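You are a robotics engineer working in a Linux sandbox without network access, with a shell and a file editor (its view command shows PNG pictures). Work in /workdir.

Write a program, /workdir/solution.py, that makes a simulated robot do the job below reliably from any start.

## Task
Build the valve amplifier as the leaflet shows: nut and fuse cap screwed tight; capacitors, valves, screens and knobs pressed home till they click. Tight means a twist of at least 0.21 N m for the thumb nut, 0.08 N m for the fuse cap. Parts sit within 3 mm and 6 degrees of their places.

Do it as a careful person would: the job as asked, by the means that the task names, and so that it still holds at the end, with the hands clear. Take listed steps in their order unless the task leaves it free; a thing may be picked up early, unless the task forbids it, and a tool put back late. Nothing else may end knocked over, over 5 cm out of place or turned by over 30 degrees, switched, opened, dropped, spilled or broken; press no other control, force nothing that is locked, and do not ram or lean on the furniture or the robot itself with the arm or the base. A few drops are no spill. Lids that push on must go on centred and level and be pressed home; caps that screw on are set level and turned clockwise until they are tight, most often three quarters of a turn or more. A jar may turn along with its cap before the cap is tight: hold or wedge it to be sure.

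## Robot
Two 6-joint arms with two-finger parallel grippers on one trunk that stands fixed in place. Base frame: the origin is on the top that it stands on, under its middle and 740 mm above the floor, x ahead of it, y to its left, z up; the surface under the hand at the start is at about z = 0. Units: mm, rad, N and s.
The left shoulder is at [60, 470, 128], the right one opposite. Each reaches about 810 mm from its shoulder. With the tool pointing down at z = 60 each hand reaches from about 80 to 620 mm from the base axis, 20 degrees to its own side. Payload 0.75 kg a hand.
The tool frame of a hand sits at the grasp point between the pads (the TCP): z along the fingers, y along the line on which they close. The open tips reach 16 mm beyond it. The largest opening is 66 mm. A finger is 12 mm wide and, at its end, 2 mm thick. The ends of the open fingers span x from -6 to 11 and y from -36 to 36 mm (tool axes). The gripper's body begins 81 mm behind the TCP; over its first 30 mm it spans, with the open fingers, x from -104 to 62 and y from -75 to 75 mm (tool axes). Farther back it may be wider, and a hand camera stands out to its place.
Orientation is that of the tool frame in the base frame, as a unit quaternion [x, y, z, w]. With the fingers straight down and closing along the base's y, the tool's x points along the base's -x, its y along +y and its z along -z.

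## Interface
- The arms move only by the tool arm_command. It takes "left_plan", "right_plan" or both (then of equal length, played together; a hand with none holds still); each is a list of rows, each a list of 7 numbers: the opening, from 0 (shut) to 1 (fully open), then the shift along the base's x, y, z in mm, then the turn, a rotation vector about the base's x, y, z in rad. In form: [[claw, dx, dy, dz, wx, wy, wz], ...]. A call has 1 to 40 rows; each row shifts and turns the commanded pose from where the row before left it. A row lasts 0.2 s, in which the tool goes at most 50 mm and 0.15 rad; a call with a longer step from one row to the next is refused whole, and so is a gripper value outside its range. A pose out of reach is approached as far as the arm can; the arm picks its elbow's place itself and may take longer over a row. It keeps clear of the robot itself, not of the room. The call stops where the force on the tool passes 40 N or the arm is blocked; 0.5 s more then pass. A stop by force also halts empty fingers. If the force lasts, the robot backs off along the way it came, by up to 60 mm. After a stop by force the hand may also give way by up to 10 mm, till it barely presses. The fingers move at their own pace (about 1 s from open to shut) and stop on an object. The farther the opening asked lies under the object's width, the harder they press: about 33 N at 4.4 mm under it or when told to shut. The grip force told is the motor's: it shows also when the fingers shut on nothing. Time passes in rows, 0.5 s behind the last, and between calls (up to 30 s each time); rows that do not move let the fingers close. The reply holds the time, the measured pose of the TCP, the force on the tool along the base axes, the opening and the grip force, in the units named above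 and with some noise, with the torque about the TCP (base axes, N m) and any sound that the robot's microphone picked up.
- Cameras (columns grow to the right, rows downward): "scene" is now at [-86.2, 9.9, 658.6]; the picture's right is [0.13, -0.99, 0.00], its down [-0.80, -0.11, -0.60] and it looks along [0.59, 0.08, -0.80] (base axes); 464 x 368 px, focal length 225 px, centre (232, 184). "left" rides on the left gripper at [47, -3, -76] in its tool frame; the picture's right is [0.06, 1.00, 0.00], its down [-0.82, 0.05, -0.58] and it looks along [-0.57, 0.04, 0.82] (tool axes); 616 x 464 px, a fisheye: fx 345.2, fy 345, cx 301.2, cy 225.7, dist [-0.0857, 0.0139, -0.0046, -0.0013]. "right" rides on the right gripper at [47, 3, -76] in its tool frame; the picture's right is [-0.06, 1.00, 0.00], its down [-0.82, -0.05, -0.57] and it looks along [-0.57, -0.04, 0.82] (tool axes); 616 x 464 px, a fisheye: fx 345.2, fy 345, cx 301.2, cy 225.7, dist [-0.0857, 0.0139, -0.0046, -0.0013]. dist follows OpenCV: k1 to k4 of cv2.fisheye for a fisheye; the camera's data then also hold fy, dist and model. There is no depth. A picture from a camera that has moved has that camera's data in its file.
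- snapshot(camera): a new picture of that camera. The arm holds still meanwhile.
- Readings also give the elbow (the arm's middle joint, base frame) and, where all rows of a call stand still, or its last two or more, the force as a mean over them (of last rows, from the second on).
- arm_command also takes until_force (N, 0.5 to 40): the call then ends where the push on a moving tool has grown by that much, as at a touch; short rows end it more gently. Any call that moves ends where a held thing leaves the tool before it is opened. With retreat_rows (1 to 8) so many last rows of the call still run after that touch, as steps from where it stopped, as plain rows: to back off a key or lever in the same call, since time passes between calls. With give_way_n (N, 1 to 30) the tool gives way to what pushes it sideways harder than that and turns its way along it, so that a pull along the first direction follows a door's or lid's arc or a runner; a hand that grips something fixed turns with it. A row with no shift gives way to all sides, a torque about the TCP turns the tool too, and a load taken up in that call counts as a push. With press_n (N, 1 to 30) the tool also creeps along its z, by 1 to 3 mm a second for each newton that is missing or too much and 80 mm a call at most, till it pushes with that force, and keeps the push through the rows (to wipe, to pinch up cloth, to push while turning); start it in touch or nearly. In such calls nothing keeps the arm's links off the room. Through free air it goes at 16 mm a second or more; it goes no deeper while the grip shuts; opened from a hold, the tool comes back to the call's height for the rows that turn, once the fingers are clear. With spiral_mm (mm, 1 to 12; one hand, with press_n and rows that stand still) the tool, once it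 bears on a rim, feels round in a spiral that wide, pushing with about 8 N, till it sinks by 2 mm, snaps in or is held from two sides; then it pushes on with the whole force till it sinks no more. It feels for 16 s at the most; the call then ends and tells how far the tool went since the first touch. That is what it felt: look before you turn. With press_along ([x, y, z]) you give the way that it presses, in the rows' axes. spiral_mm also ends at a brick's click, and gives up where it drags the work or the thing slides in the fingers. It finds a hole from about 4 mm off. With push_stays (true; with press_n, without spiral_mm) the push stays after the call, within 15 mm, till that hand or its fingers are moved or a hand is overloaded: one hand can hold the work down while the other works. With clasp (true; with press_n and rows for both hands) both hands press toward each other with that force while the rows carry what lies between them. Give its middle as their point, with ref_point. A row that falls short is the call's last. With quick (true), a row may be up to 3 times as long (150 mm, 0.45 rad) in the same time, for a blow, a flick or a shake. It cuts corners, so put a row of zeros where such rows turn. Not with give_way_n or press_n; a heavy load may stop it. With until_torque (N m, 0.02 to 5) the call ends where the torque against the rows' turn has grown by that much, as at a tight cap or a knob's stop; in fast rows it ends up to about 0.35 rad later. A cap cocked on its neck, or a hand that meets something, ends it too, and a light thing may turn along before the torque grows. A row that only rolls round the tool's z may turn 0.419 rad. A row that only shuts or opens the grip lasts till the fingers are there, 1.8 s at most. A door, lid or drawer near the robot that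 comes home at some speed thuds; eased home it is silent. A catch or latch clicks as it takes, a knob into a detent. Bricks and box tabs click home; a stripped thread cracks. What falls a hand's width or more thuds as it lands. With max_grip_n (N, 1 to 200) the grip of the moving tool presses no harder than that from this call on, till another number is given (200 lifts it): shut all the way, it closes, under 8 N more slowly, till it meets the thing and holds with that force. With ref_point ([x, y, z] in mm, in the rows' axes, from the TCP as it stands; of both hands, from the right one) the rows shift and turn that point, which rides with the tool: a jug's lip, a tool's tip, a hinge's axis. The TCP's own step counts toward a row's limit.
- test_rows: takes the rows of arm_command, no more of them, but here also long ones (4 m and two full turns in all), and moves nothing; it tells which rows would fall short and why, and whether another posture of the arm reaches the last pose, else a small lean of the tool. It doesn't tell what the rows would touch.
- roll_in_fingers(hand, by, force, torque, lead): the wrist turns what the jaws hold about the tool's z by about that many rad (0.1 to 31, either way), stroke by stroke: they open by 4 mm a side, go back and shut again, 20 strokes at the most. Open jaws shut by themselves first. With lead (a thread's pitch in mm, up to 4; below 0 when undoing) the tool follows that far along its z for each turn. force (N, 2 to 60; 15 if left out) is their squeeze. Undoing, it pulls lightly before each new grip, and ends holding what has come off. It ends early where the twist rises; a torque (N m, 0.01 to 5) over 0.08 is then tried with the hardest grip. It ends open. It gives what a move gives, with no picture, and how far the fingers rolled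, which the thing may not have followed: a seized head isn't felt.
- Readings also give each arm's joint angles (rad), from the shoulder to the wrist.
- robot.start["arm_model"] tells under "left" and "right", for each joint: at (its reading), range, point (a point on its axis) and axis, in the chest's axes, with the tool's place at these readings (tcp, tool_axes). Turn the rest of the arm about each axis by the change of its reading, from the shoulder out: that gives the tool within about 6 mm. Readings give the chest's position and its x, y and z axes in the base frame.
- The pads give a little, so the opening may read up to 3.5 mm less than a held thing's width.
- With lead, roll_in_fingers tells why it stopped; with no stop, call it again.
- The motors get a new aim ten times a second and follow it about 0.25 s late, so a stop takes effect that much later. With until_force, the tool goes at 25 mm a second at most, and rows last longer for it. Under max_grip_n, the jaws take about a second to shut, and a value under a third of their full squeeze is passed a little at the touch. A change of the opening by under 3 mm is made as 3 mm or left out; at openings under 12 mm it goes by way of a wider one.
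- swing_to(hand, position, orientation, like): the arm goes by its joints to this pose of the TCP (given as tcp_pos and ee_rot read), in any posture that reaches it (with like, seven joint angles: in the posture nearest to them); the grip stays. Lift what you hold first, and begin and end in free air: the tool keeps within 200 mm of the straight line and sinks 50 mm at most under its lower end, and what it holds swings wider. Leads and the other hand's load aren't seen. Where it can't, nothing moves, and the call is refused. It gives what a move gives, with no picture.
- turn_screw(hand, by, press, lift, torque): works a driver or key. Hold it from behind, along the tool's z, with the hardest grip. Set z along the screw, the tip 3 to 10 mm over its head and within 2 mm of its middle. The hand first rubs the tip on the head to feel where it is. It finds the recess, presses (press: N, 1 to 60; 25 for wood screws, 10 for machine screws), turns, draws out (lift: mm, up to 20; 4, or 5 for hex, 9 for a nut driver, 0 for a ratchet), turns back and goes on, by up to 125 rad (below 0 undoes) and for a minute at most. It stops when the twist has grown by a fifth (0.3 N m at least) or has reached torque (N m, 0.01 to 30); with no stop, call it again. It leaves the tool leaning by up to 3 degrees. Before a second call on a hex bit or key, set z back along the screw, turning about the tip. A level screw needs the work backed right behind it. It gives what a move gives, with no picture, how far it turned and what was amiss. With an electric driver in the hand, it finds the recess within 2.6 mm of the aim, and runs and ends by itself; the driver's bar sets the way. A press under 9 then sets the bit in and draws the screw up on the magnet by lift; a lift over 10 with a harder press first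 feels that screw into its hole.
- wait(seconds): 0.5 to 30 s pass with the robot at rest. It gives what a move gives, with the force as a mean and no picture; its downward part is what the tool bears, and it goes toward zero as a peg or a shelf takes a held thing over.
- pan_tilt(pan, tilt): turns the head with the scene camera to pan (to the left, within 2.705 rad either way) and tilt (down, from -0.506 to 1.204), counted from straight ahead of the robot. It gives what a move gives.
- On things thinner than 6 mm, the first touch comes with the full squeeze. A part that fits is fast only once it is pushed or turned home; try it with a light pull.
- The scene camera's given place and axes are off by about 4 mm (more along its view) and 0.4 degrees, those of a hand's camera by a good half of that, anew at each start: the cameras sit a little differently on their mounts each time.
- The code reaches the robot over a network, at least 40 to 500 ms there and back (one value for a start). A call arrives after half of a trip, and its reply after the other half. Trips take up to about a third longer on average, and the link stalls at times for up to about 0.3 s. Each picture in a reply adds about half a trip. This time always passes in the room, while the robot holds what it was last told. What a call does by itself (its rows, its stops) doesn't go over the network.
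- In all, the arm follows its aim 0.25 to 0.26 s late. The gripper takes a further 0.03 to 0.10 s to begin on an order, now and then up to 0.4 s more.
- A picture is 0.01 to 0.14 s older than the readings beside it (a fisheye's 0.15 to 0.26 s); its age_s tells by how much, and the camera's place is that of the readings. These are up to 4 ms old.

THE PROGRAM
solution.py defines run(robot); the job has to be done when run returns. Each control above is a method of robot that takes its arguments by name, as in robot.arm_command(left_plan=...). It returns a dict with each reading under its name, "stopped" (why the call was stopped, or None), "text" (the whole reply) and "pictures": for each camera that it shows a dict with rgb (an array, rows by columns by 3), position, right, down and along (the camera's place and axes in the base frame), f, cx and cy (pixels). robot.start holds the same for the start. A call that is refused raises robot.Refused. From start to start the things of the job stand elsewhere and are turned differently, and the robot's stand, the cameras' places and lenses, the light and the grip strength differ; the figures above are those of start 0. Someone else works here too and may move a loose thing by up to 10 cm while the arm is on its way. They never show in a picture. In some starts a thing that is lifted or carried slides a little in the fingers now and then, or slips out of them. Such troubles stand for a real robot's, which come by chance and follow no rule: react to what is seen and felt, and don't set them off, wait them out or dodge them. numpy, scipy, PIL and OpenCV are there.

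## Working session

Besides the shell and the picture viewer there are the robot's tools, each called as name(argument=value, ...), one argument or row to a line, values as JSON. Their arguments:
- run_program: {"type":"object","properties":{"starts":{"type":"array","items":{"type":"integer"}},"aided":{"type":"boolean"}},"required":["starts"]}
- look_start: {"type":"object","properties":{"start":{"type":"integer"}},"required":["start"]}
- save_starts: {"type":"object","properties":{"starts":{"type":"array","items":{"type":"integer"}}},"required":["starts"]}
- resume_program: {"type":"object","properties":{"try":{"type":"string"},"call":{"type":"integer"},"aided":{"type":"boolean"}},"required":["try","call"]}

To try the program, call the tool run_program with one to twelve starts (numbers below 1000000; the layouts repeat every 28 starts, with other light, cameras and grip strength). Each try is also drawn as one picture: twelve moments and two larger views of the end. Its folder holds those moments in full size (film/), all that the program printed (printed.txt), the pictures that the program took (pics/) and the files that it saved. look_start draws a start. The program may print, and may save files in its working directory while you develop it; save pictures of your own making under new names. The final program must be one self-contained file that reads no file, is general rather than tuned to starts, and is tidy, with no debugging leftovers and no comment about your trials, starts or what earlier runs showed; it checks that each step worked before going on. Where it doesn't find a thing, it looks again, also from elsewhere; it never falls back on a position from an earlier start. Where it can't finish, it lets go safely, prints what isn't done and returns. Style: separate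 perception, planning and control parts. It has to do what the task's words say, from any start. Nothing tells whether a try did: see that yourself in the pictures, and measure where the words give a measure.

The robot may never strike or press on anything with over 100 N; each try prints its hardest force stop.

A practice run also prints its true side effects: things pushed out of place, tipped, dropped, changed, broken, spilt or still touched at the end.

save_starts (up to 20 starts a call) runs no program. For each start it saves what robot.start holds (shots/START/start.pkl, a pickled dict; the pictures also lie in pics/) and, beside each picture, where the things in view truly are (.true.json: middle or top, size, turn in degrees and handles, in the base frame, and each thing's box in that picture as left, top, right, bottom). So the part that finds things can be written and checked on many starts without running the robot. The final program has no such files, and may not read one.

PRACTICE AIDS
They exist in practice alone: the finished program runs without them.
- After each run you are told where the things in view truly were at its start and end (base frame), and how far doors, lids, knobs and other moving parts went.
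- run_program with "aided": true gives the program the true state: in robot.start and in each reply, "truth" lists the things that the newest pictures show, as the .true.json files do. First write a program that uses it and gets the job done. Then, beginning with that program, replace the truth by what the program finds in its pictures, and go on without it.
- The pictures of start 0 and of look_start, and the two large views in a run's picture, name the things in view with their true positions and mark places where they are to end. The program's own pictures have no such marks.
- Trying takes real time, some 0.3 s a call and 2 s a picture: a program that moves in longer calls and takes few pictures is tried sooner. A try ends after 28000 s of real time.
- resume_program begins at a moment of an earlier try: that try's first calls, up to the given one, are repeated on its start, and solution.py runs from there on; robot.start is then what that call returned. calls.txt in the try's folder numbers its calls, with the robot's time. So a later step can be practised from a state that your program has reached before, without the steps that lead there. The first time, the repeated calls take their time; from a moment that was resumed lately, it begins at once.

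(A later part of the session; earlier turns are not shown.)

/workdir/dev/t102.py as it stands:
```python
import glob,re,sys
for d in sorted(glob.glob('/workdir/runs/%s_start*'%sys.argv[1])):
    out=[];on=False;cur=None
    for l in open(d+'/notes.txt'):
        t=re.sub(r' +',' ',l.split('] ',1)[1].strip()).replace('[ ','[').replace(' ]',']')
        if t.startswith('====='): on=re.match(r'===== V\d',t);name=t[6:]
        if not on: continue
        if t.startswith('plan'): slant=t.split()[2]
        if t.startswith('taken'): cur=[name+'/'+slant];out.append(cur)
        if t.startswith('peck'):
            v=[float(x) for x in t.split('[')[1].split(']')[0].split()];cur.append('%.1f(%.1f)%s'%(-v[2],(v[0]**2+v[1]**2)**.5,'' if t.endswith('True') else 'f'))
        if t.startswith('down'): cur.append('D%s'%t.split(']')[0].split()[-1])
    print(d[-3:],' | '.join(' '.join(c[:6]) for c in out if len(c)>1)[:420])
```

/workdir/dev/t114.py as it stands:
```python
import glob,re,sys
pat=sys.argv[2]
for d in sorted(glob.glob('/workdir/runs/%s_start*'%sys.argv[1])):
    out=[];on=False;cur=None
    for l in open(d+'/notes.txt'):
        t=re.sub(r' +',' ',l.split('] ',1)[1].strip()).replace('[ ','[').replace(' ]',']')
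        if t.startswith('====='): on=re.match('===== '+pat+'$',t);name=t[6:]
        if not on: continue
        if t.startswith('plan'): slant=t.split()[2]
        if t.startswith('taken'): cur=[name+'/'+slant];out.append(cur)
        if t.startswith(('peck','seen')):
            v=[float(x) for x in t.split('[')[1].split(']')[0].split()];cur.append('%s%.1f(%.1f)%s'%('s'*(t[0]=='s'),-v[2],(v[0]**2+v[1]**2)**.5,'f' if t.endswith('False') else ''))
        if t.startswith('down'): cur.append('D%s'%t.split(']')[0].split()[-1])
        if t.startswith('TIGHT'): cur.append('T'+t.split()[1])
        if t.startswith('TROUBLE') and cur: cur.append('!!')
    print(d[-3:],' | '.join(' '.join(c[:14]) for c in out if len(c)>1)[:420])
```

run_program(
  starts=[392,396,397,398,401,402,403,404,407,414,418,419],
  aided=true,
)

```text
start 392: the program ran to its end; ended at 2041 s after 938 calls; force stops 0; side effects: none; picture: runs/026_start392/film.png
truly, at the start (base frame, mm): amplifier chassis middle [348.0, 50.0, 46.0], turned -90.0 degrees; ring transformer middle [305.0, 281.0, 15.0], turned -163.0 degrees; clamp disc middle [333.0, 503.0, 6.0], turned -27.0 degrees; fuse middle [368.0, -166.0, 20.0], turned -111.0 degrees; thumb nut middle [416.0, -222.0, 7.0], turned 70.0 degrees; blue capacitor middle [147.0, 90.0, 15.0], turned -35.0 degrees; blue capacitor middle [451.0, -152.0, 15.0], turned 165.0 degrees; red rectifier valve middle [221.0, -144.0, 13.0], turned 112.0 degrees; large black valve middle [598.0, 455.0, 16.0], turned 178.0 degrees; large black valve middle [409.0, 277.0, 16.0], turned 124.0 degrees; small green valve middle [514.0, 365.0, 10.0], turned -3.0 degrees; valve screen middle [107.0, -8.0, 15.0], turned 62.0 degrees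; small green valve middle [358.0, -254.0, 10.0], turned -146.0 degrees; valve screen middle [171.0, 355.0, 15.0], turned -126.0 degrees; small green valve middle [223.0, 435.0, 10.0], turned 142.0 degrees; valve screen middle [537.0, -203.0, 15.0], turned 108.0 degrees
truly, at the end (base frame, mm): amplifier chassis middle [346.0, 51.0, 46.0], turned -90.0 degrees; ring transformer middle [406.0, 158.0, 55.0], turned 167.0 degrees; clamp disc middle [407.0, 158.0, 75.0], turned -102.0 degrees; thumb nut middle [406.0, 159.0, 88.0], turned 81.0 degrees; blue capacitor middle [409.0, 6.0, 63.0], turned -88.0 degrees; blue capacitor middle [408.0, 71.0, 63.0], turned -54.0 degrees; red rectifier valve middle [340.0, 184.0, 71.0], turned -22.0 degrees; large black valve middle [341.0, -85.0, 80.0], turned 122.0 degrees; large black valve middle [341.0, -29.0, 80.0], turned 144.0 degrees; small green valve middle [340.0, 130.0, 63.0], turned 97.0 degrees; valve screen middle [340.0, 130.0, 66.0], turned -70.0 degrees; small green valve middle [340.0, 78.0, 63.0], turned -35.0 degrees; valve screen middle [340.0, 78.0, 66.0], turned -96.0 degrees; valve screen middle [341.0, 26.0, 66.0], turned -45.0 degrees; red knob middle [280.0, 120.0, 50.0], turned -97.0 degrees; blue knob middle [280.0, 50.0, 50.0], turned 52.0 degrees
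The amplifier is built.

start 396: the program ran to its end; ended at 2122 s after 1030 calls; force stops 0; side effects: none; picture: runs/026_start396/film.png
truly, at the start (base frame, mm): amplifier chassis middle [348.0, 50.0, 46.0], turned -90.0 degrees; ring transformer middle [532.0, 376.0, 15.0], turned 87.0 degrees; clamp disc middle [276.0, 341.0, 6.0], turned 85.0 degrees; fuse middle [412.0, -153.0, 20.0], turned -110.0 degrees; thumb nut middle [375.0, -226.0, 7.0], turned 24.0 degrees; blue capacitor middle [275.0, -166.0, 15.0], turned 114.0 degrees; blue capacitor middle [185.0, -92.0, 15.0], turned -104.0 degrees; red rectifier valve middle [591.0, -320.0, 13.0], turned 36.0 degrees; large black valve middle [405.0, 366.0, 16.0], turned -19.0 degrees; large black valve middle [467.0, 267.0, 16.0], turned -26.0 degrees; small green valve middle [193.0, 486.0, 10.0], turned -65.0 degrees; valve screen middle [121.0, -74.0, 15.0], turned -72.0 degrees; small green valve middle [480.0, -87.0, 10.0], turned 161.0 degrees; valve screen middle [169.0, 199.0, 15.0], turned -55.0 degrees; small green valve middle [226.0, 264.0, 10.0], turned 175.0 degrees; valve screen middle [490.0, -215.0, 15.0], turned -167.0 degrees
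truly, at the end (base frame, mm): amplifier chassis middle [348.0, 50.0, 46.0], turned -90.0 degrees; ring transformer middle [409.0, 158.0, 55.0], turned 36.0 degrees; clamp disc middle [409.0, 159.0, 75.0], turned 160.0 degrees; thumb nut middle [408.0, 158.0, 88.0], turned 91.0 degrees; blue capacitor middle [410.0, 70.0, 63.0], turned -16.0 degrees; blue capacitor middle [410.0, 5.0, 63.0], turned -23.0 degrees; red rectifier valve middle [342.0, 184.0, 71.0], turned -33.0 degrees; large black valve middle [343.0, -85.0, 80.0], turned 29.0 degrees; large black valve middle [343.0, -29.0, 80.0], turned 73.0 degrees; valve screen middle [342.0, 130.0, 66.0], turned -35.0 degrees; small green valve middle [342.0, 78.0, 63.0], turned 35.0 degrees; valve screen middle [342.0, 78.0, 66.0], turned -66.0 degrees; small green valve middle [342.0, 130.0, 63.0], turned 52.0 degrees; valve screen middle [342.0, 26.0, 66.0], turned -60.0 degrees; red knob middle [282.0, 120.0, 50.0], turned 98.0 degrees; blue knob middle [282.0, 50.0, 50.0], turned -39.0 degrees
The amplifier is built.

start 397: the program ran to its end; ended at 2236 s after 1023 calls; force stops 0; side effects: none; picture: runs/026_start397/film.png
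truly, at the start (base frame, mm): amplifier chassis middle [379.0, 64.0, 46.0], turned -86.0 degrees; ring transformer middle [550.0, 351.0, 15.0], turned 9.0 degrees; clamp disc middle [345.0, 311.0, 6.0], turned 82.0 degrees; fuse middle [307.0, -145.0, 20.0], turned -94.0 degrees; thumb nut middle [226.0, -127.0, 7.0], turned -131.0 degrees; blue capacitor middle [255.0, -204.0, 15.0], turned 101.0 degrees; blue capacitor middle [377.0, -252.0, 15.0], turned 41.0 degrees; red rectifier valve middle [406.0, -169.0, 13.0], turned 88.0 degrees; large black valve middle [163.0, 222.0, 16.0], turned 6.0 degrees; large black valve middle [251.0, 444.0, 16.0], turned 71.0 degrees; small green valve middle [343.0, 402.0, 10.0], turned -152.0 degrees; valve screen middle [277.0, -287.0, 15.0], turned 134.0 degrees; small green valve middle [545.0, -341.0, 10.0], turned -22.0 degrees; valve screen middle [495.0, 445.0, 15.0], turned 11.0 degrees; small green valve middle [237.0, 347.0, 10.0], turned 106.0 degrees; valve screen middle [449.0, -291.0, 15.0], turned 93.0 degrees
truly, at the end (base frame, mm): amplifier chassis middle [379.0, 64.0, 46.0], turned -86.0 degrees; ring transformer middle [431.0, 177.0, 55.0], turned -39.0 degrees; clamp disc middle [432.0, 177.0, 75.0], turned 59.0 degrees; thumb nut middle [431.0, 176.0, 88.0], turned -138.0 degrees; blue capacitor middle [439.0, 89.0, 63.0], turned -70.0 degrees; blue capacitor middle [444.0, 24.0, 63.0], turned -14.0 degrees; red rectifier valve middle [363.0, 197.0, 71.0], turned -27.0 degrees; large black valve middle [379.0, -15.0, 80.0], turned -170.0 degrees; large black valve middle [383.0, -71.0, 80.0], turned 16.0 degrees; small green valve middle [371.0, 92.0, 63.0], turned 46.0 degrees; valve screen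 middle [367.0, 144.0, 66.0], turned -22.0 degrees; valve screen middle [371.0, 92.0, 66.0], turned -49.0 degrees; small green valve middle [367.0, 144.0, 63.0], turned 44.0 degrees; valve screen middle [375.0, 40.0, 66.0], turned -49.0 degrees; red knob middle [308.0, 129.0, 50.0], turned 37.0 degrees; blue knob middle [313.0, 60.0, 50.0], turned 161.0 degrees
The amplifier is built.

start 398: the program ran to its end; ended at 2166 s after 1037 calls; force stops 0; side effects: none; picture: runs/026_start398/film.png
truly, at the start (base frame, mm): amplifier chassis middle [346.0, 72.0, 46.0], turned -89.0 degrees; ring transformer middle [364.0, 307.0, 15.0], turned 43.0 degrees; clamp disc middle [343.0, 501.0, 6.0], turned -102.0 degrees; fuse middle [318.0, -154.0, 20.0], turned -93.0 degrees; thumb nut middle [136.0, -356.0, 7.0], turned -5.0 degrees; blue capacitor middle [484.0, -271.0, 15.0], turned -176.0 degrees; blue capacitor middle [192.0, -29.0, 15.0], turned -89.0 degrees; red rectifier valve middle [483.0, -209.0, 13.0], turned -15.0 degrees; large black valve middle [523.0, 330.0, 16.0], turned 154.0 degrees; large black valve middle [388.0, 405.0, 16.0], turned -129.0 degrees; small green valve middle [244.0, 488.0, 10.0], turned -125.0 degrees; valve screen middle [413.0, -140.0, 15.0], turned -72.0 degrees; small green valve middle [252.0, -166.0, 10.0], turned -52.0 degrees; valve screen middle [568.0, 438.0, 15.0], turned 6.0 degrees; small green valve middle [146.0, 255.0, 10.0], turned -58.0 degrees; valve screen middle [60.0, -104.0, 15.0], turned -139.0 degrees
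truly, at the end (base frame, mm): amplifier chassis middle [346.0, 72.0, 46.0], turned -90.0 degrees; ring transformer middle [406.0, 180.0, 55.0], turned 7.0 degrees; clamp disc middle [406.0, 180.0, 75.0], turned -174.0 degrees; thumb nut middle [405.0, 180.0, 88.0], turned -128.0 degrees; blue capacitor middle [408.0, 27.0, 63.0], turned -113.0 degrees; blue capacitor middle [408.0, 92.0, 63.0], turned 14.0 degrees; red rectifier valve middle [339.0, 206.0, 71.0], turned -44.0 degrees; large black valve middle [341.0, -7.0, 80.0], turned 35.0 degrees; large black valve middle [341.0, -63.0, 80.0], turned 58.0 degrees; valve screen middle [340.0, 152.0, 66.0], turned -52.0 degrees; small green valve middle [340.0, 100.0, 63.0], turned -46.0 degrees; valve screen middle [340.0, 100.0, 66.0], turned 52.0 degrees; small green valve middle [340.0, 152.0, 63.0], turned -32.0 degrees; valve screen middle [340.0, 48.0, 66.0], turned -44.0 degrees; red knob middle [280.0, 141.0, 50.0], turned -7.0 degrees; blue knob middle [280.0, 71.0, 50.0], turned -98.0 degrees
The amplifier is built.

start 401: the program ran to its end; ended at 1977 s after 987 calls; force stops 0; side effects: none; picture: runs/026_start401/film.png
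truly, at the start (base frame, mm): amplifier chassis middle [235.0, 74.0, 46.0], turned 2.0 degrees; ring transformer middle [359.0, 274.0, 15.0], turned -121.0 degrees; clamp disc middle [225.0, 264.0, 6.0], turned 164.0 degrees; fuse middle [363.0, -186.0, 20.0], turned -126.0 degrees; thumb nut middle [437.0, -277.0, 7.0], turned -100.0 degrees; blue capacitor middle [468.0, -48.0, 15.0], turned 93.0 degrees; blue capacitor middle [501.0, -140.0, 15.0], turned 6.0 degrees; red rectifier valve middle [160.0, -121.0, 13.0], turned -1.0 degrees; large black valve middle [599.0, 377.0, 16.0], turned 14.0 degrees; large black valve middle [389.0, 366.0, 16.0], turned -147.0 degrees; small green valve middle [295.0, 434.0, 10.0], turned -71.0 degrees; valve screen middle [263.0, -292.0, 15.0], turned 71.0 degrees; small green valve middle [327.0, -93.0, 10.0], turned 103.0 degrees; valve screen middle [495.0, 385.0, 15.0], turned -54.0 degrees; small green valve middle [494.0, 197.0, 10.0], turned 121.0 degrees; valve screen middle [421.0, -144.0, 15.0], turned -90.0 degrees
truly, at the end (base frame, mm): amplifier chassis middle [235.0, 74.0, 46.0], turned 2.0 degrees; ring transformer middle [125.0, 130.0, 55.0], turned -168.0 degrees; clamp disc middle [125.0, 130.0, 75.0], turned 136.0 degrees; thumb nut middle [125.0, 131.0, 88.0], turned -108.0 degrees; blue capacitor middle [213.0, 135.0, 63.0], turned -100.0 degrees; blue capacitor middle [278.0, 137.0, 63.0], turned -43.0 degrees; red rectifier valve middle [101.0, 64.0, 71.0], turned 14.0 degrees; large black valve middle [370.0, 72.0, 80.0], turned -45.0 degrees; large black valve middle [314.0, 70.0, 80.0], turned -61.0 degrees; valve screen middle [155.0, 65.0, 66.0], turned 4.0 degrees; small green valve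 middle [155.0, 65.0, 63.0], turned -23.0 degrees; valve screen middle [207.0, 67.0, 66.0], turned -32.0 degrees; small green valve middle [207.0, 67.0, 63.0], turned 1.0 degrees; valve screen middle [259.0, 69.0, 66.0], turned -5.0 degrees; red knob middle [167.0, 6.0, 50.0], turned -109.0 degrees; blue knob middle [237.0, 8.0, 50.0], turned 101.0 degrees
The amplifier is built.

start 402: the program ran to its end; ended at 1927 s after 980 calls; force stops 0; side effects: none; picture: runs/026_start402/film.png
truly, at the start (base frame, mm): amplifier chassis middle [291.0, 70.0, 46.0], turned 2.0 degrees; ring transformer middle [422.0, 300.0, 15.0], turned -106.0 degrees; clamp disc middle [256.0, 338.0, 6.0], turned 168.0 degrees; fuse middle [333.0, -92.0, 20.0], turned -60.0 degrees; thumb nut middle [660.0, -237.0, 7.0], turned -7.0 degrees; blue capacitor middle [189.0, -123.0, 15.0], turned 70.0 degrees; blue capacitor middle [308.0, -236.0, 15.0], turned -115.0 degrees; red rectifier valve middle [428.0, -100.0, 13.0], turned -41.0 degrees; large black valve middle [316.0, 482.0, 16.0], turned 118.0 degrees; large black valve middle [420.0, 384.0, 16.0], turned -4.0 degrees; small green valve middle [658.0, 318.0, 10.0], turned 173.0 degrees; valve screen middle [103.0, -289.0, 15.0], turned 53.0 degrees; small green valve middle [470.0, -241.0, 10.0], turned -57.0 degrees; valve screen middle [72.0, 142.0, 15.0], turned 39.0 degrees; small green valve middle [339.0, 277.0, 10.0], turned 22.0 degrees; valve screen middle [577.0, -248.0, 15.0], turned 164.0 degrees
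truly, at the end (base frame, mm): amplifier chassis middle [291.0, 70.0, 46.0], turned 2.0 degrees; ring transformer middle [182.0, 127.0, 55.0], turned -150.0 degrees; clamp disc middle [182.0, 127.0, 75.0], turned 138.0 degrees; thumb nut middle [182.0, 127.0, 88.0], turned 109.0 degrees; blue capacitor middle [270.0, 131.0, 63.0], turned 24.0 degrees; blue capacitor middle [335.0, 133.0, 63.0], turned -35.0 degrees; red rectifier valve middle [158.0, 60.0, 71.0], turned -28.0 degrees; large black valve middle [426.0, 68.0, 80.0], turned -140.0 degrees; large black valve middle [370.0, 66.0, 80.0], turned -43.0 degrees; small green valve middle [316.0, 65.0, 63.0], turned -46.0 degrees; valve screen middle [212.0, 62.0, 66.0], turned -120.0 degrees; small green valve middle [264.0, 63.0, 63.0], turned -5.0 degrees; valve screen middle [264.0, 63.0, 66.0], turned -143.0 degrees; small green valve middle [212.0, 62.0, 63.0], turned -57.0 degrees; valve screen middle [316.0, 65.0, 66.0], turned -113.0 degrees; red knob middle [223.0, 2.0, 50.0], turned -172.0 degrees
The amplifier is built.

start 403: the program ran to its end; ended at 1936 s after 1020 calls; force stops 0; side effects: none; picture: runs/026_start403/film.png
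truly, at the start (base frame, mm): amplifier chassis middle [348.0, 50.0, 46.0], turned -90.0 degrees; ring transformer middle [340.0, 392.0, 15.0], turned -168.0 degrees; clamp disc middle [320.0, 262.0, 6.0], turned 81.0 degrees; fuse middle [385.0, -164.0, 20.0], turned -110.0 degrees; thumb nut middle [213.0, -71.0, 7.0], turned -103.0 degrees; blue capacitor middle [562.0, -236.0, 15.0], turned -149.0 degrees; blue capacitor middle [273.0, -158.0, 15.0], turned 166.0 degrees; red rectifier valve middle [284.0, -277.0, 13.0], turned 142.0 degrees; large black valve middle [577.0, 339.0, 16.0], turned -52.0 degrees; large black valve middle [388.0, 501.0, 16.0], turned -150.0 degrees; small green valve middle [89.0, 91.0, 10.0], turned -11.0 degrees; valve screen middle [479.0, 35.0, 15.0], turned 97.0 degrees; small green valve middle [211.0, -247.0, 10.0], turned -62.0 degrees; valve screen middle [157.0, 335.0, 15.0], turned 76.0 degrees; small green valve middle [495.0, 331.0, 10.0], turned 122.0 degrees; valve screen middle [103.0, -117.0, 15.0], turned -133.0 degrees
truly, at the end (base frame, mm): amplifier chassis middle [348.0, 50.0, 46.0], turned -90.0 degrees; ring transformer middle [408.0, 158.0, 55.0], turned 139.0 degrees; clamp disc middle [408.0, 158.0, 75.0], turned 46.0 degrees; thumb nut middle [408.0, 158.0, 88.0], turned -164.0 degrees; blue capacitor middle [410.0, 5.0, 63.0], turned -61.0 degrees; blue capacitor middle [410.0, 70.0, 63.0], turned -44.0 degrees; red rectifier valve middle [342.0, 184.0, 71.0], turned -27.0 degrees; large black valve middle [342.0, -29.0, 80.0], turned 23.0 degrees; large black valve middle [342.0, -85.0, 80.0], turned 113.0 degrees; small green valve middle [342.0, 130.0, 63.0], turned -90.0 degrees; valve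 screen middle [342.0, 130.0, 66.0], turned -68.0 degrees; valve screen middle [342.0, 78.0, 66.0], turned -140.0 degrees; small green valve middle [342.0, 78.0, 63.0], turned 21.0 degrees; valve screen middle [342.0, 26.0, 66.0], turned -75.0 degrees; red knob middle [282.0, 120.0, 50.0], turned -41.0 degrees; blue knob middle [282.0, 50.0, 50.0], turned -73.0 degrees
The amplifier is built.

start 404: the program ran to its end; ended at 2025 s after 955 calls; force stops 0; side effects: none; picture: runs/026_start404/film.png
truly, at the start (base frame, mm): amplifier chassis middle [200.0, 192.0, 46.0], turned 2.0 degrees; ring transformer middle [306.0, 457.0, 15.0], turned 42.0 degrees; clamp disc middle [242.0, 372.0, 6.0], turned 84.0 degrees; fuse middle [229.0, -4.0, 20.0], turned -97.0 degrees; thumb nut middle [347.0, -245.0, 7.0], turned 11.0 degrees; blue capacitor middle [435.0, 208.0, 15.0], turned 135.0 degrees; blue capacitor middle [202.0, -238.0, 15.0], turned 147.0 degrees; red rectifier valve middle [403.0, -20.0, 13.0], turned 121.0 degrees; large black valve middle [627.0, 432.0, 16.0], turned -108.0 degrees; large black valve middle [238.0, 558.0, 16.0], turned -43.0 degrees; small green valve middle [451.0, 94.0, 10.0], turned 129.0 degrees; valve screen middle [445.0, -251.0, 15.0], turned 0.0 degrees; small green valve middle [135.0, 14.0, 10.0], turned 28.0 degrees; valve screen middle [393.0, 405.0, 15.0], turned 144.0 degrees; small green valve middle [469.0, 298.0, 10.0], turned -153.0 degrees; valve screen middle [461.0, 0.0, 15.0], turned 107.0 degrees
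truly, at the end (base frame, mm): amplifier chassis middle [200.0, 192.0, 46.0], turned 2.0 degrees; ring transformer middle [90.0, 247.0, 55.0], turned -36.0 degrees; clamp disc middle [91.0, 248.0, 75.0], turned 32.0 degrees; thumb nut middle [90.0, 248.0, 88.0], turned -69.0 degrees; blue capacitor middle [178.0, 253.0, 63.0], turned 144.0 degrees; blue capacitor middle [243.0, 256.0, 63.0], turned -49.0 degrees; red rectifier valve middle [67.0, 181.0, 71.0], turned -42.0 degrees; large black valve middle [335.0, 191.0, 80.0], turned -28.0 degrees; large black valve middle [279.0, 189.0, 80.0], turned -66.0 degrees; valve screen middle [121.0, 183.0, 66.0], turned -60.0 degrees; valve screen middle [173.0, 185.0, 66.0], turned -46.0 degrees; valve screen middle [225.0, 187.0, 66.0], turned -45.0 degrees; red knob middle [133.0, 123.0, 50.0], turned -165.0 degrees; blue knob middle [203.0, 126.0, 50.0], turned 104.0 degrees; yellow knob middle [273.0, 129.0, 50.0], turned 36.0 degrees; fuse cap middle [316.0, 259.0, 64.0], turned -20.0 degrees
The amplifier is built.

start 407: the program ran to its end; ended at 2015 s after 1038 calls; force stops 0; side effects: none; picture: runs/026_start407/film.png
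truly, at the start (base frame, mm): amplifier chassis middle [394.0, 44.0, 46.0], turned -90.0 degrees; ring transformer middle [571.0, 356.0, 15.0], turned 174.0 degrees; clamp disc middle [339.0, 263.0, 6.0], turned 88.0 degrees; fuse middle [257.0, -116.0, 20.0], turned -107.0 degrees; thumb nut middle [182.0, -314.0, 7.0], turned 172.0 degrees; blue capacitor middle [502.0, -184.0, 15.0], turned 58.0 degrees; blue capacitor middle [423.0, -317.0, 15.0], turned -50.0 degrees; red rectifier valve middle [226.0, -42.0, 13.0], turned -117.0 degrees; large black valve middle [465.0, 276.0, 16.0], turned 85.0 degrees; large black valve middle [129.0, 126.0, 16.0], turned -67.0 degrees; small green valve middle [511.0, 392.0, 10.0], turned 98.0 degrees; valve screen middle [325.0, -257.0, 15.0], turned 64.0 degrees; small green valve middle [510.0, -239.0, 10.0], turned 6.0 degrees; valve screen middle [118.0, 292.0, 15.0], turned 121.0 degrees; small green valve middle [211.0, 182.0, 10.0], turned -76.0 degrees; valve screen middle [591.0, -169.0, 15.0], turned -179.0 degrees
truly, at the end (base frame, mm): amplifier chassis middle [394.0, 44.0, 46.0], turned -90.0 degrees; ring transformer middle [454.0, 152.0, 55.0], turned 37.0 degrees; clamp disc middle [455.0, 152.0, 75.0], turned 63.0 degrees; thumb nut middle [454.0, 152.0, 88.0], turned 158.0 degrees; blue capacitor middle [456.0, 64.0, 63.0], turned 43.0 degrees; blue capacitor middle [456.0, -1.0, 63.0], turned 76.0 degrees; red rectifier valve middle [389.0, 178.0, 71.0], turned 85.0 degrees; large black valve middle [387.0, -91.0, 80.0], turned -1.0 degrees; large black valve middle [387.0, -35.0, 80.0], turned 45.0 degrees; valve screen middle [388.0, 124.0, 66.0], turned -30.0 degrees; small green valve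 middle [388.0, 72.0, 63.0], turned -42.0 degrees; valve screen middle [388.0, 72.0, 66.0], turned 38.0 degrees; small green valve middle [388.0, 124.0, 63.0], turned -89.0 degrees; valve screen middle [388.0, 20.0, 66.0], turned -64.0 degrees; red knob middle [328.0, 115.0, 50.0], turned -145.0 degrees; blue knob middle [328.0, 45.0, 50.0], turned 72.0 degrees
The amplifier is built.

start 414: the program ran to its end; ended at 2161 s after 1016 calls; force stops 0; side effects: none; picture: runs/026_start414/film.png
truly, at the start (base frame, mm): amplifier chassis middle [298.0, 0.0, 46.0], turned -90.0 degrees; ring transformer middle [162.0, 304.0, 15.0], turned -106.0 degrees; clamp disc middle [299.0, 319.0, 6.0], turned 115.0 degrees; fuse middle [252.0, -206.0, 20.0], turned -102.0 degrees; thumb nut middle [431.0, -316.0, 7.0], turned -86.0 degrees; blue capacitor middle [224.0, -264.0, 15.0], turned -87.0 degrees; blue capacitor middle [135.0, 29.0, 15.0], turned -45.0 degrees; red rectifier valve middle [339.0, -208.0, 13.0], turned -146.0 degrees; large black valve middle [475.0, 426.0, 16.0], turned -52.0 degrees; large black valve middle [344.0, 231.0, 16.0], turned -95.0 degrees; small green valve middle [456.0, 257.0, 10.0], turned -90.0 degrees; valve screen middle [502.0, -289.0, 15.0], turned 166.0 degrees; small green valve middle [410.0, -194.0, 10.0], turned -70.0 degrees; valve screen middle [61.0, 135.0, 15.0], turned 42.0 degrees; small green valve middle [587.0, 241.0, 10.0], turned 81.0 degrees; valve screen middle [324.0, -286.0, 15.0], turned 72.0 degrees
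truly, at the end (base frame, mm): amplifier chassis middle [298.0, 0.0, 46.0], turned -90.0 degrees; ring transformer middle [358.0, 108.0, 55.0], turned -114.0 degrees; clamp disc middle [359.0, 107.0, 75.0], turned 74.0 degrees; thumb nut middle [358.0, 108.0, 88.0], turned -67.0 degrees; blue capacitor middle [360.0, -45.0, 63.0], turned 127.0 degrees; blue capacitor middle [360.0, 20.0, 63.0], turned 9.0 degrees; red rectifier valve middle [292.0, 134.0, 71.0], turned -43.0 degrees; large black valve middle [292.0, -135.0, 80.0], turned 119.0 degrees; large black valve middle [292.0, -79.0, 80.0], turned 46.0 degrees; small green valve middle [292.0, 80.0, 63.0], turned -74.0 degrees; valve screen middle [292.0, 80.0, 66.0], turned 13.0 degrees; small green valve middle [292.0, 28.0, 63.0], turned 158.0 degrees; valve screen middle [292.0, 28.0, 66.0], turned -48.0 degrees; valve screen middle [292.0, -24.0, 66.0], turned -113.0 degrees; red knob middle [232.0, 70.0, 50.0], turned -168.0 degrees; blue knob middle [232.0, 0.0, 50.0], turned -106.0 degrees
The amplifier is built.

start 418: the program ran to its end; ended at 2201 s after 960 calls; force stops 0; side effects: none; picture: runs/026_start418/film.png
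truly, at the start (base frame, mm): amplifier chassis middle [298.0, 0.0, 46.0], turned -90.0 degrees; ring transformer middle [247.0, 368.0, 15.0], turned -79.0 degrees; clamp disc middle [400.0, 250.0, 6.0], turned -11.0 degrees; fuse middle [215.0, -193.0, 20.0], turned -90.0 degrees; thumb nut middle [146.0, -159.0, 7.0], turned -50.0 degrees; blue capacitor middle [346.0, -258.0, 15.0], turned -169.0 degrees; blue capacitor middle [274.0, -318.0, 15.0], turned -107.0 degrees; red rectifier valve middle [362.0, -386.0, 13.0], turned -112.0 degrees; large black valve middle [142.0, 149.0, 16.0], turned 67.0 degrees; large black valve middle [506.0, 345.0, 16.0], turned -5.0 degrees; small green valve middle [509.0, 299.0, 10.0], turned -174.0 degrees; valve screen middle [89.0, -246.0, 15.0], turned -131.0 degrees; small green valve middle [436.0, -13.0, 10.0], turned -57.0 degrees; valve screen middle [92.0, 22.0, 15.0], turned -65.0 degrees; small green valve middle [282.0, 233.0, 10.0], turned -102.0 degrees; valve screen middle [522.0, -339.0, 15.0], turned -42.0 degrees
truly, at the end (base frame, mm): amplifier chassis middle [298.0, 0.0, 46.0], turned -90.0 degrees; ring transformer middle [357.0, 108.0, 55.0], turned -116.0 degrees; clamp disc middle [358.0, 108.0, 75.0], turned -51.0 degrees; thumb nut middle [358.0, 108.0, 88.0], turned -72.0 degrees; blue capacitor middle [360.0, 20.0, 63.0], turned -12.0 degrees; blue capacitor middle [360.0, -45.0, 63.0], turned 56.0 degrees; red rectifier valve middle [292.0, 134.0, 71.0], turned -121.0 degrees; large black valve middle [292.0, -79.0, 80.0], turned 11.0 degrees; large black valve middle [292.0, -135.0, 80.0], turned 38.0 degrees; valve screen middle [292.0, 80.0, 66.0], turned -13.0 degrees; small green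 valve middle [292.0, 28.0, 63.0], turned -22.0 degrees; valve screen middle [292.0, 28.0, 66.0], turned -94.0 degrees; small green valve middle [292.0, 80.0, 63.0], turned -51.0 degrees; valve screen middle [292.0, -24.0, 66.0], turned 60.0 degrees; red knob middle [232.0, 70.0, 50.0], turned -24.0 degrees; blue knob middle [232.0, 0.0, 50.0], turned 115.0 degrees
The amplifier is built.

start 419: the program ran to its end; ended at 2266 s after 1119 calls; force stops 0; side effects: none; picture: runs/026_start419/film.png
truly, at the start (base frame, mm): amplifier chassis middle [303.0, 144.0, 46.0], turned 176.0 degrees; ring transformer middle [310.0, 311.0, 15.0], turned -151.0 degrees; clamp disc middle [454.0, 393.0, 6.0], turned 180.0 degrees; fuse middle [269.0, -38.0, 20.0], turned -71.0 degrees; thumb nut middle [331.0, 2.0, 7.0], turned -9.0 degrees; blue capacitor middle [389.0, -84.0, 15.0], turned -173.0 degrees; blue capacitor middle [414.0, -223.0, 15.0], turned -88.0 degrees; red rectifier valve middle [157.0, -59.0, 13.0], turned -57.0 degrees; large black valve middle [95.0, 327.0, 16.0], turned -75.0 degrees; large black valve middle [370.0, 541.0, 16.0], turned -89.0 degrees; small green valve middle [275.0, 415.0, 10.0], turned -33.0 degrees; valve screen middle [437.0, -148.0, 15.0], turned -161.0 degrees; small green valve middle [393.0, -291.0, 10.0], turned 106.0 degrees; valve screen middle [206.0, 516.0, 15.0], turned 178.0 degrees; small green valve middle [297.0, 566.0, 10.0], turned -100.0 degrees; valve screen middle [571.0, -128.0, 15.0], turned -142.0 degrees
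truly, at the end (base frame, mm): amplifier chassis middle [303.0, 144.0, 46.0], turned 176.0 degrees; ring transformer middle [407.0, 77.0, 55.0], turned -65.0 degrees; clamp disc middle [407.0, 77.0, 75.0], turned 100.0 degrees; thumb nut middle [407.0, 76.0, 88.0], turned 86.0 degrees; blue capacitor middle [319.0, 80.0, 63.0], turned 55.0 degrees; blue capacitor middle [254.0, 85.0, 63.0], turned 74.0 degrees; red rectifier valve middle [438.0, 140.0, 71.0], turned -41.0 degrees; large black valve middle [169.0, 159.0, 80.0], turned -29.0 degrees; large black valve middle [225.0, 155.0, 80.0], turned -72.0 degrees; valve screen middle [384.0, 144.0, 66.0], turned -143.0 degrees; valve screen middle [332.0, 148.0, 66.0], turned 38.0 degrees; valve screen middle [280.0, 151.0, 66.0], turned 39.0 degrees; red knob middle [378.0, 205.0, 50.0], turned 76.0 degrees; blue knob middle [308.0, 209.0, 50.0], turned 85.0 degrees; yellow knob middle [238.0, 214.0, 50.0], turned -155.0 degrees; fuse cap middle [182.0, 90.0, 64.0], turned 77.0 degrees
The amplifier is built.
```

```bash
cd /workdir/dev; grep -a "TROUBLE\|GIVEN\|search\|TRAVEL STOP\|ON TOP\|pop\|crack\|thud\|body" /workdir/runs/026_start*/notes.txt | cut -c24-190; echo; python3 t114.py 026 '(fuse|fuse cap|thumb nut)'; echo; python3 t102.py 026 | cut -c1-330; grep -a "mouth\|END" /workdir/runs/026_start*/notes.txt | awk '{printf "%s ", $3" "$4" "$5" "$7}'
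```

```text
392/notes.txt:[625 1407s]     left hand out of reach, approached as far as the arm can: row 6 (row 6: the arm would meet the robot's body; short by 21.0 mm and 0.052 r
392/notes.txt:[625 1407s] TRAVEL STOP 22
396/notes.txt:[256 616s] TROUBLE the fuse cap is not in the fingers
396/notes.txt:[267 631s] search fuse cap 150 [(([391.7, 552.6,  13.5]), 'standing', np.float64(0.62))]
396/notes.txt:[267 631s] TROUBLE the fuse cap is not where it was
396/notes.txt:[555 1232s]     left hand out of reach, approached as far as the arm can: row 7 (row 7: the arm would meet the robot's body; short by 2.0 mm and 0.14 rad
396/notes.txt:[555 1232s] TRAVEL STOP 22
396/notes.txt:[648 1411s] ON TOP
397/notes.txt:[532 1245s] TROUBLE the green valve is not in the fingers
397/notes.txt:[543 1263s] search green valve 150 [(([ 490.6, -365.7,   10. ]), 'lying', np.float64(0.65))]
397/notes.txt:[543 1263s] TROUBLE the green valve is not where it was
397/notes.txt:[649 1477s] ON TOP
398/notes.txt:[673 1483s] ON TOP
401/notes.txt:[60 162s] TROUBLE the ring transformer is not in the fingers
401/notes.txt:[71 177s] search ring transformer 150 [(([418.5, 241. ,  15. ]), 'standing', np.float64(0.5))]
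401/notes.txt:[71 177s] TROUBLE the ring transformer is not where it was
401/notes.txt:[617 1304s] ON TOP
401/notes.txt:[650 1366s] ON TOP
402/notes.txt:[498 1049s] ON TOP
402/notes.txt:[616 1277s] ON TOP
403/notes.txt:[679 1352s] ON TOP
404/notes.txt:[61 160s] TROUBLE the ring transformer is not in the fingers
404/notes.txt:[72 176s] search ring transformer 150 [(([391.9, 483. ,  15. ]), 'standing', np.float64(0.44))]
404/notes.txt:[72 176s] TROUBLE the ring transformer is not where it was
404/notes.txt:[599 1348s] ON TOP
404/notes.txt:[678 1497s] ON TOP
407/notes.txt:[610 1256s] ON TOP
407/notes.txt:[709 1438s] search valve screen 2000 [(([ 594.9, -165.4,   14.5]), 'lying', np.float64(0.37))]
414/notes.txt:[633 1412s] ON TOP
414/notes.txt:[711 1565s] ON TOP
418/notes.txt:[618 1493s] ON TOP
419/notes.txt:[686 1454s] ON TOP
419/notes.txt:[927 1899s] search black valve 2000 []
419/notes.txt:[927 1899s] TROUBLE no black valve is to be seen where a hand gets at it
419/notes.txt:[955 1958s] search black valve 2000 [(([ 95. , 331.4,  15.5]), 'lying', np.float64(0.22))]

392 thumb nut/0 1.4(1.0) 1.4(1.0) 1.7(1.2) s1.8(0.9) 4.4(0.2) s4.8(0.2) T38.15 | fuse/0 8.8(0.4)f D1.3 | fuse cap/0 2.1(0.4) s1.9(0.6) T20.85
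396 thumb nut/0 2.1(1.3) s2.4(0.7) 5.5(0.4) s6.0(0.4) T38.14 | fuse/0 6.5(0.6)f D0.5 !! !! | fuse cap/0 2.0(0.3) s2.2(0.4) T19.07
397 thumb nut/0 5.5(0.4) s5.4(0.2) T38.34 | fuse/-10 6.9(0.4)f D0.2 | fuse cap/0 2.1(0.3) s1.8(0.9) T21.59
398 thumb nut/0 4.7(0.2) s4.8(0.5) T38.19 | fuse/0 7.7(0.9)f D1.5 | fuse cap/0 -1.2(0.7) 1.5(0.2) s1.9(0.8) T20.05
401 thumb nut/0 4.3(0.2) s4.9(0.3) T38.18 | fuse/35 2.1(2.2) 1.4(3.6) 7.9(2.8)f D0.4 | fuse cap/0 2.6(0.3) s2.6(0.0) T22.26
402 thumb nut/0 6.6(2.2)f T38.23 | fuse/-20 -2.2(2.2) 7.5(0.5)f D1.2 | fuse cap/0 -0.5(3.3) 1.7(0.3) s2.1(0.4) T19.48
403 thumb nut/0 5.0(0.1) s5.5(0.1) T38.52 | fuse/0 6.6(0.5)f D0.1 | fuse cap/0 1.9(0.1) s2.2(0.4) T21.79
404 thumb nut/0 4.2(0.7) s5.1(0.6) T38.17 | fuse/0 6.0(0.6)f D1.8 | fuse cap/0 1.8(0.1) s2.1(0.3) T20.63
407 thumb nut/0 4.9(0.1) s5.1(0.3) T38.06 | fuse/0 0.9(0.4) 1.7(0.9) 7.0(0.6)f D0.7 | fuse cap/0 -2.0(1.0) 2.1(0.6) s2.1(0.4) T19.74
414 thumb nut/0 5.5(0.6) s5.6(0.3) T38.26 | fuse/0 2.1(1.5) 6.9(0.7)f D-0.8 | fuse cap/0 2.6(0.2) s2.2(0.4) T19.87
418 thumb nut/0 5.1(0.4) s5.8(0.5) T38.20 | fuse/0 1.0(1.6) 7.6(0.4)f D0. | fuse cap/0 2.4(0.5) s2.1(0.6) T23.13
419 thumb nut/0 1.9(0.1) s2.1(0.6) 1.2(1.0) 5.4(0.7) s5.4(0.6) T38.21 | fuse/0 -0.6(2.7) 7.6(0.2)f D0.2 | fuse cap/0 1.8(0.6) s1.5(0.6) T18.91

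392 V2/0 1.8(6.8) 1.6(1.5) 2.1(0.9) 1.1(1.8) 7.6(0.7)f | V3/0 -1.4(7.0) 7.0(0.8)f D1.3 | V4/0 0.2(5.7) 7.4(0.8)f D1.2 | V1/0 -0.6(7.2) 6.4(0.4)f D1.5 | V5/0 -1.1(6.9) 6.6(0.1)f D1.1 | V6/0 -0.9(6.7) 6.4(0.3)f D1.1
396 V2/0 -1.5(6.4) 7.2(0.2)f D1.5 | V3/0 -0.6(6.4) 6.6(1.2)f D1. | V4/0 0.5(7.1) 6.9(0.4)f D1.3 | V1/0 -0.6(5.5) 7.4(0.7)f D1.6 | V5/0 1.1(6.5) 7.2(0.2)f D1.2 | V6/0 -0.5(6.1) 7.5(0.7)f D1.
397 V2/0 -0.2(6.1) 1.5(1.4) 7.6(0.8) D1.2 | V3/0 -0.9(6.8) 7.9(0.9)f D0.9 | V4/0 -1.8(7.0) 7.6(0.5)f D1.3 | V1/0 -0.8(6.3) 6.0(1.1)f D2.1 | V5/0 -0.3(5.4) 2.2(0.5) 7.0(0.5)f D0.8 | V6/0 -0.6(5.3) 7.1(0.5)f D1.7
398 V2/0 -0.6(6.3) 7.6(0.6)f D0.5 | V3/0 -0.7(6.2) 6.8(0.9)f D1.4 | V4/0 0.3(6.8) 7.3(0.7)f D1.6 | V1/0 -1.1(6.4) 6.9(1.3)f D0.8 | V5/0 1.4(6.4) 7.6(0.6)f D1.4 | V6/0 0.3(5.7) 0.2(2.6) 0.8(1.2) 1.5(3.5) 1.3(1.6)
401 V2/0 0.1(8.6) 6.4(0.9)f D0.8 | V3/0 -0.8(6.9) 1.3(1.4) 6.5(0.0)f D1.7 | V4/0 0.5(5.7) 7.0(0.8)f D0.9 | V1/0 0.6(7.1) 8.2(0.7)f D0.6 | V5/0 -0.2(6.0) 1.9(0.7) 1.6(1.1) 0.2(4.2) 7.8(0.6)f | V6/0 -0.7(8.1) 6.2(0.3)f D1.6
402 V2/0 0.2(6.2) 1.5(1.3) 6.4(0.5)f D1.2 | V3/-10 2.7(8.4) 2.5(2.1) 6.3(1.2)f D1.2 D0.4 | V4/0 0.8(6.9) 2.2(0.6) 6.8(0.8)f D1.1 | V1/0 5.2(6.1) 7.4(0.5)f D1.6 | V5/0 0.2(5.5) 6.2(0.6)f D1. | V6/0 0.6(7.9) 7.2(1.8) D1.8
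403 V2/0 -0.6(6.8) 7.2(0.1)f D0.8 | V3/0 0.3(5.9) 7.0(0.2)f D0.7 | V4/0 -1.1(5.1) 0.3(4.3) 6.1(1.1)f D1.2 | V1/0 -0.0(6.3) 7.3(0.4)f D1.1 | V5/0 -0.9(7.7) 8.1(0.9) D1.5 | V6/0 0.3(5.6) 7.0(0.7)f D1.6
404 V2/0 -3.1(8.0) 7.4(0.2)f D0.5 | V3/0 -2.3(7.8) 6.6(0.8)f D1.5 | V4/0 -0.9(6.6) 7.6(0.5)f D1.2 | V1/0 -0.3(6.2) 7.5(0.8)f D1.3 | V5/0 -0.5(6.7) 7.3(0.2)f D1.3 | V6/0 -4.5(10.2) 7.3(0.4)f D1.5
407 V2/0 -0.4(6.0) 0.1(1.9) 7.5(0.8)f D1.1 | V3/0 -1.4(6.4) 7.4(1.0) D1.5 | V4/0 -1.8(6.0) 7.0(0.6)f D1.2 | V1/0 -1.3(7.3) 0.5(0.7) 0.6(2.3) 6.3(1.5)f D0.3 | V5/0 -3.8(6.2) 6.8(0.5)f D1.5 | V6/0 -3.0(7.2) 7.4(0.7)f D1.3
414 V2/0 -0.2(6.4) 7.9(1.3)f D1. | V3/0 1.6(5.5) 6.2(0.8)f D0.9 | V4/0 0.0(5.7) 7.7(1.1)f D1.3 | V1/0 -1.3(6.4) 6.7(0.7)f D0.6 | V5/0 -2.2(7.1) 7.7(2.5) D1.6 | V6/0 -2.7(6.7) 7.8(1.0)f D0.4
418 V2/0 0.9(5.8) 7.3(0.6)f D1.7 | V3/0 -1.4(6.4) 6.4(0.7)f D1. | V4/0 -1.4(6.8) 6.3(0.9)f D1.2 | V1/0 0.3(6.7) 7.1(2.0) D2. | V5/0 -2.2(6.3) 6.9(0.4)f D1.2 | V6/0 -1.8(6.8) 6.1(1.0)f D1.5
419 V2/0 -1.2(6.7) 0.5(1.6) 0.6(2.1) 2.1(0.4) 0.5(2.1) | V3/0 -0.6(5.6) 1.7(1.0) 7.4(0.4)f D1.3 | V4/0 -1.2(6.5) 7.4(1.1)f D1.2 | V1/0 -1.0(7.4) 6.9(1.4)f D1.2 | V5/0 -1.3(6.9) 6.0(0.7)f D0.7 | V6/0 -1.0(7.6) 7.2(0.4)f D1.6
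mouth 1.88   END cpu 139.15 269 mouth 1.61   END cpu 152.38 269 mouth 1.34   END cpu 133.68 269 mouth 1.86   END cpu 147.11 269 mouth 3.73   END cpu 130.19 272 mouth 4.13   END cpu 153.13 269 mouth 2.16   END cpu 130.17 269 mouth 1.97   END cpu 140.19 310 mouth 1.06   END cpu 138.25 285 mouth 1.43   END cpu 142.81 269 mouth 1.44   END cpu 142.76 278 mouth 1.85   END cpu 158.46 353 
```

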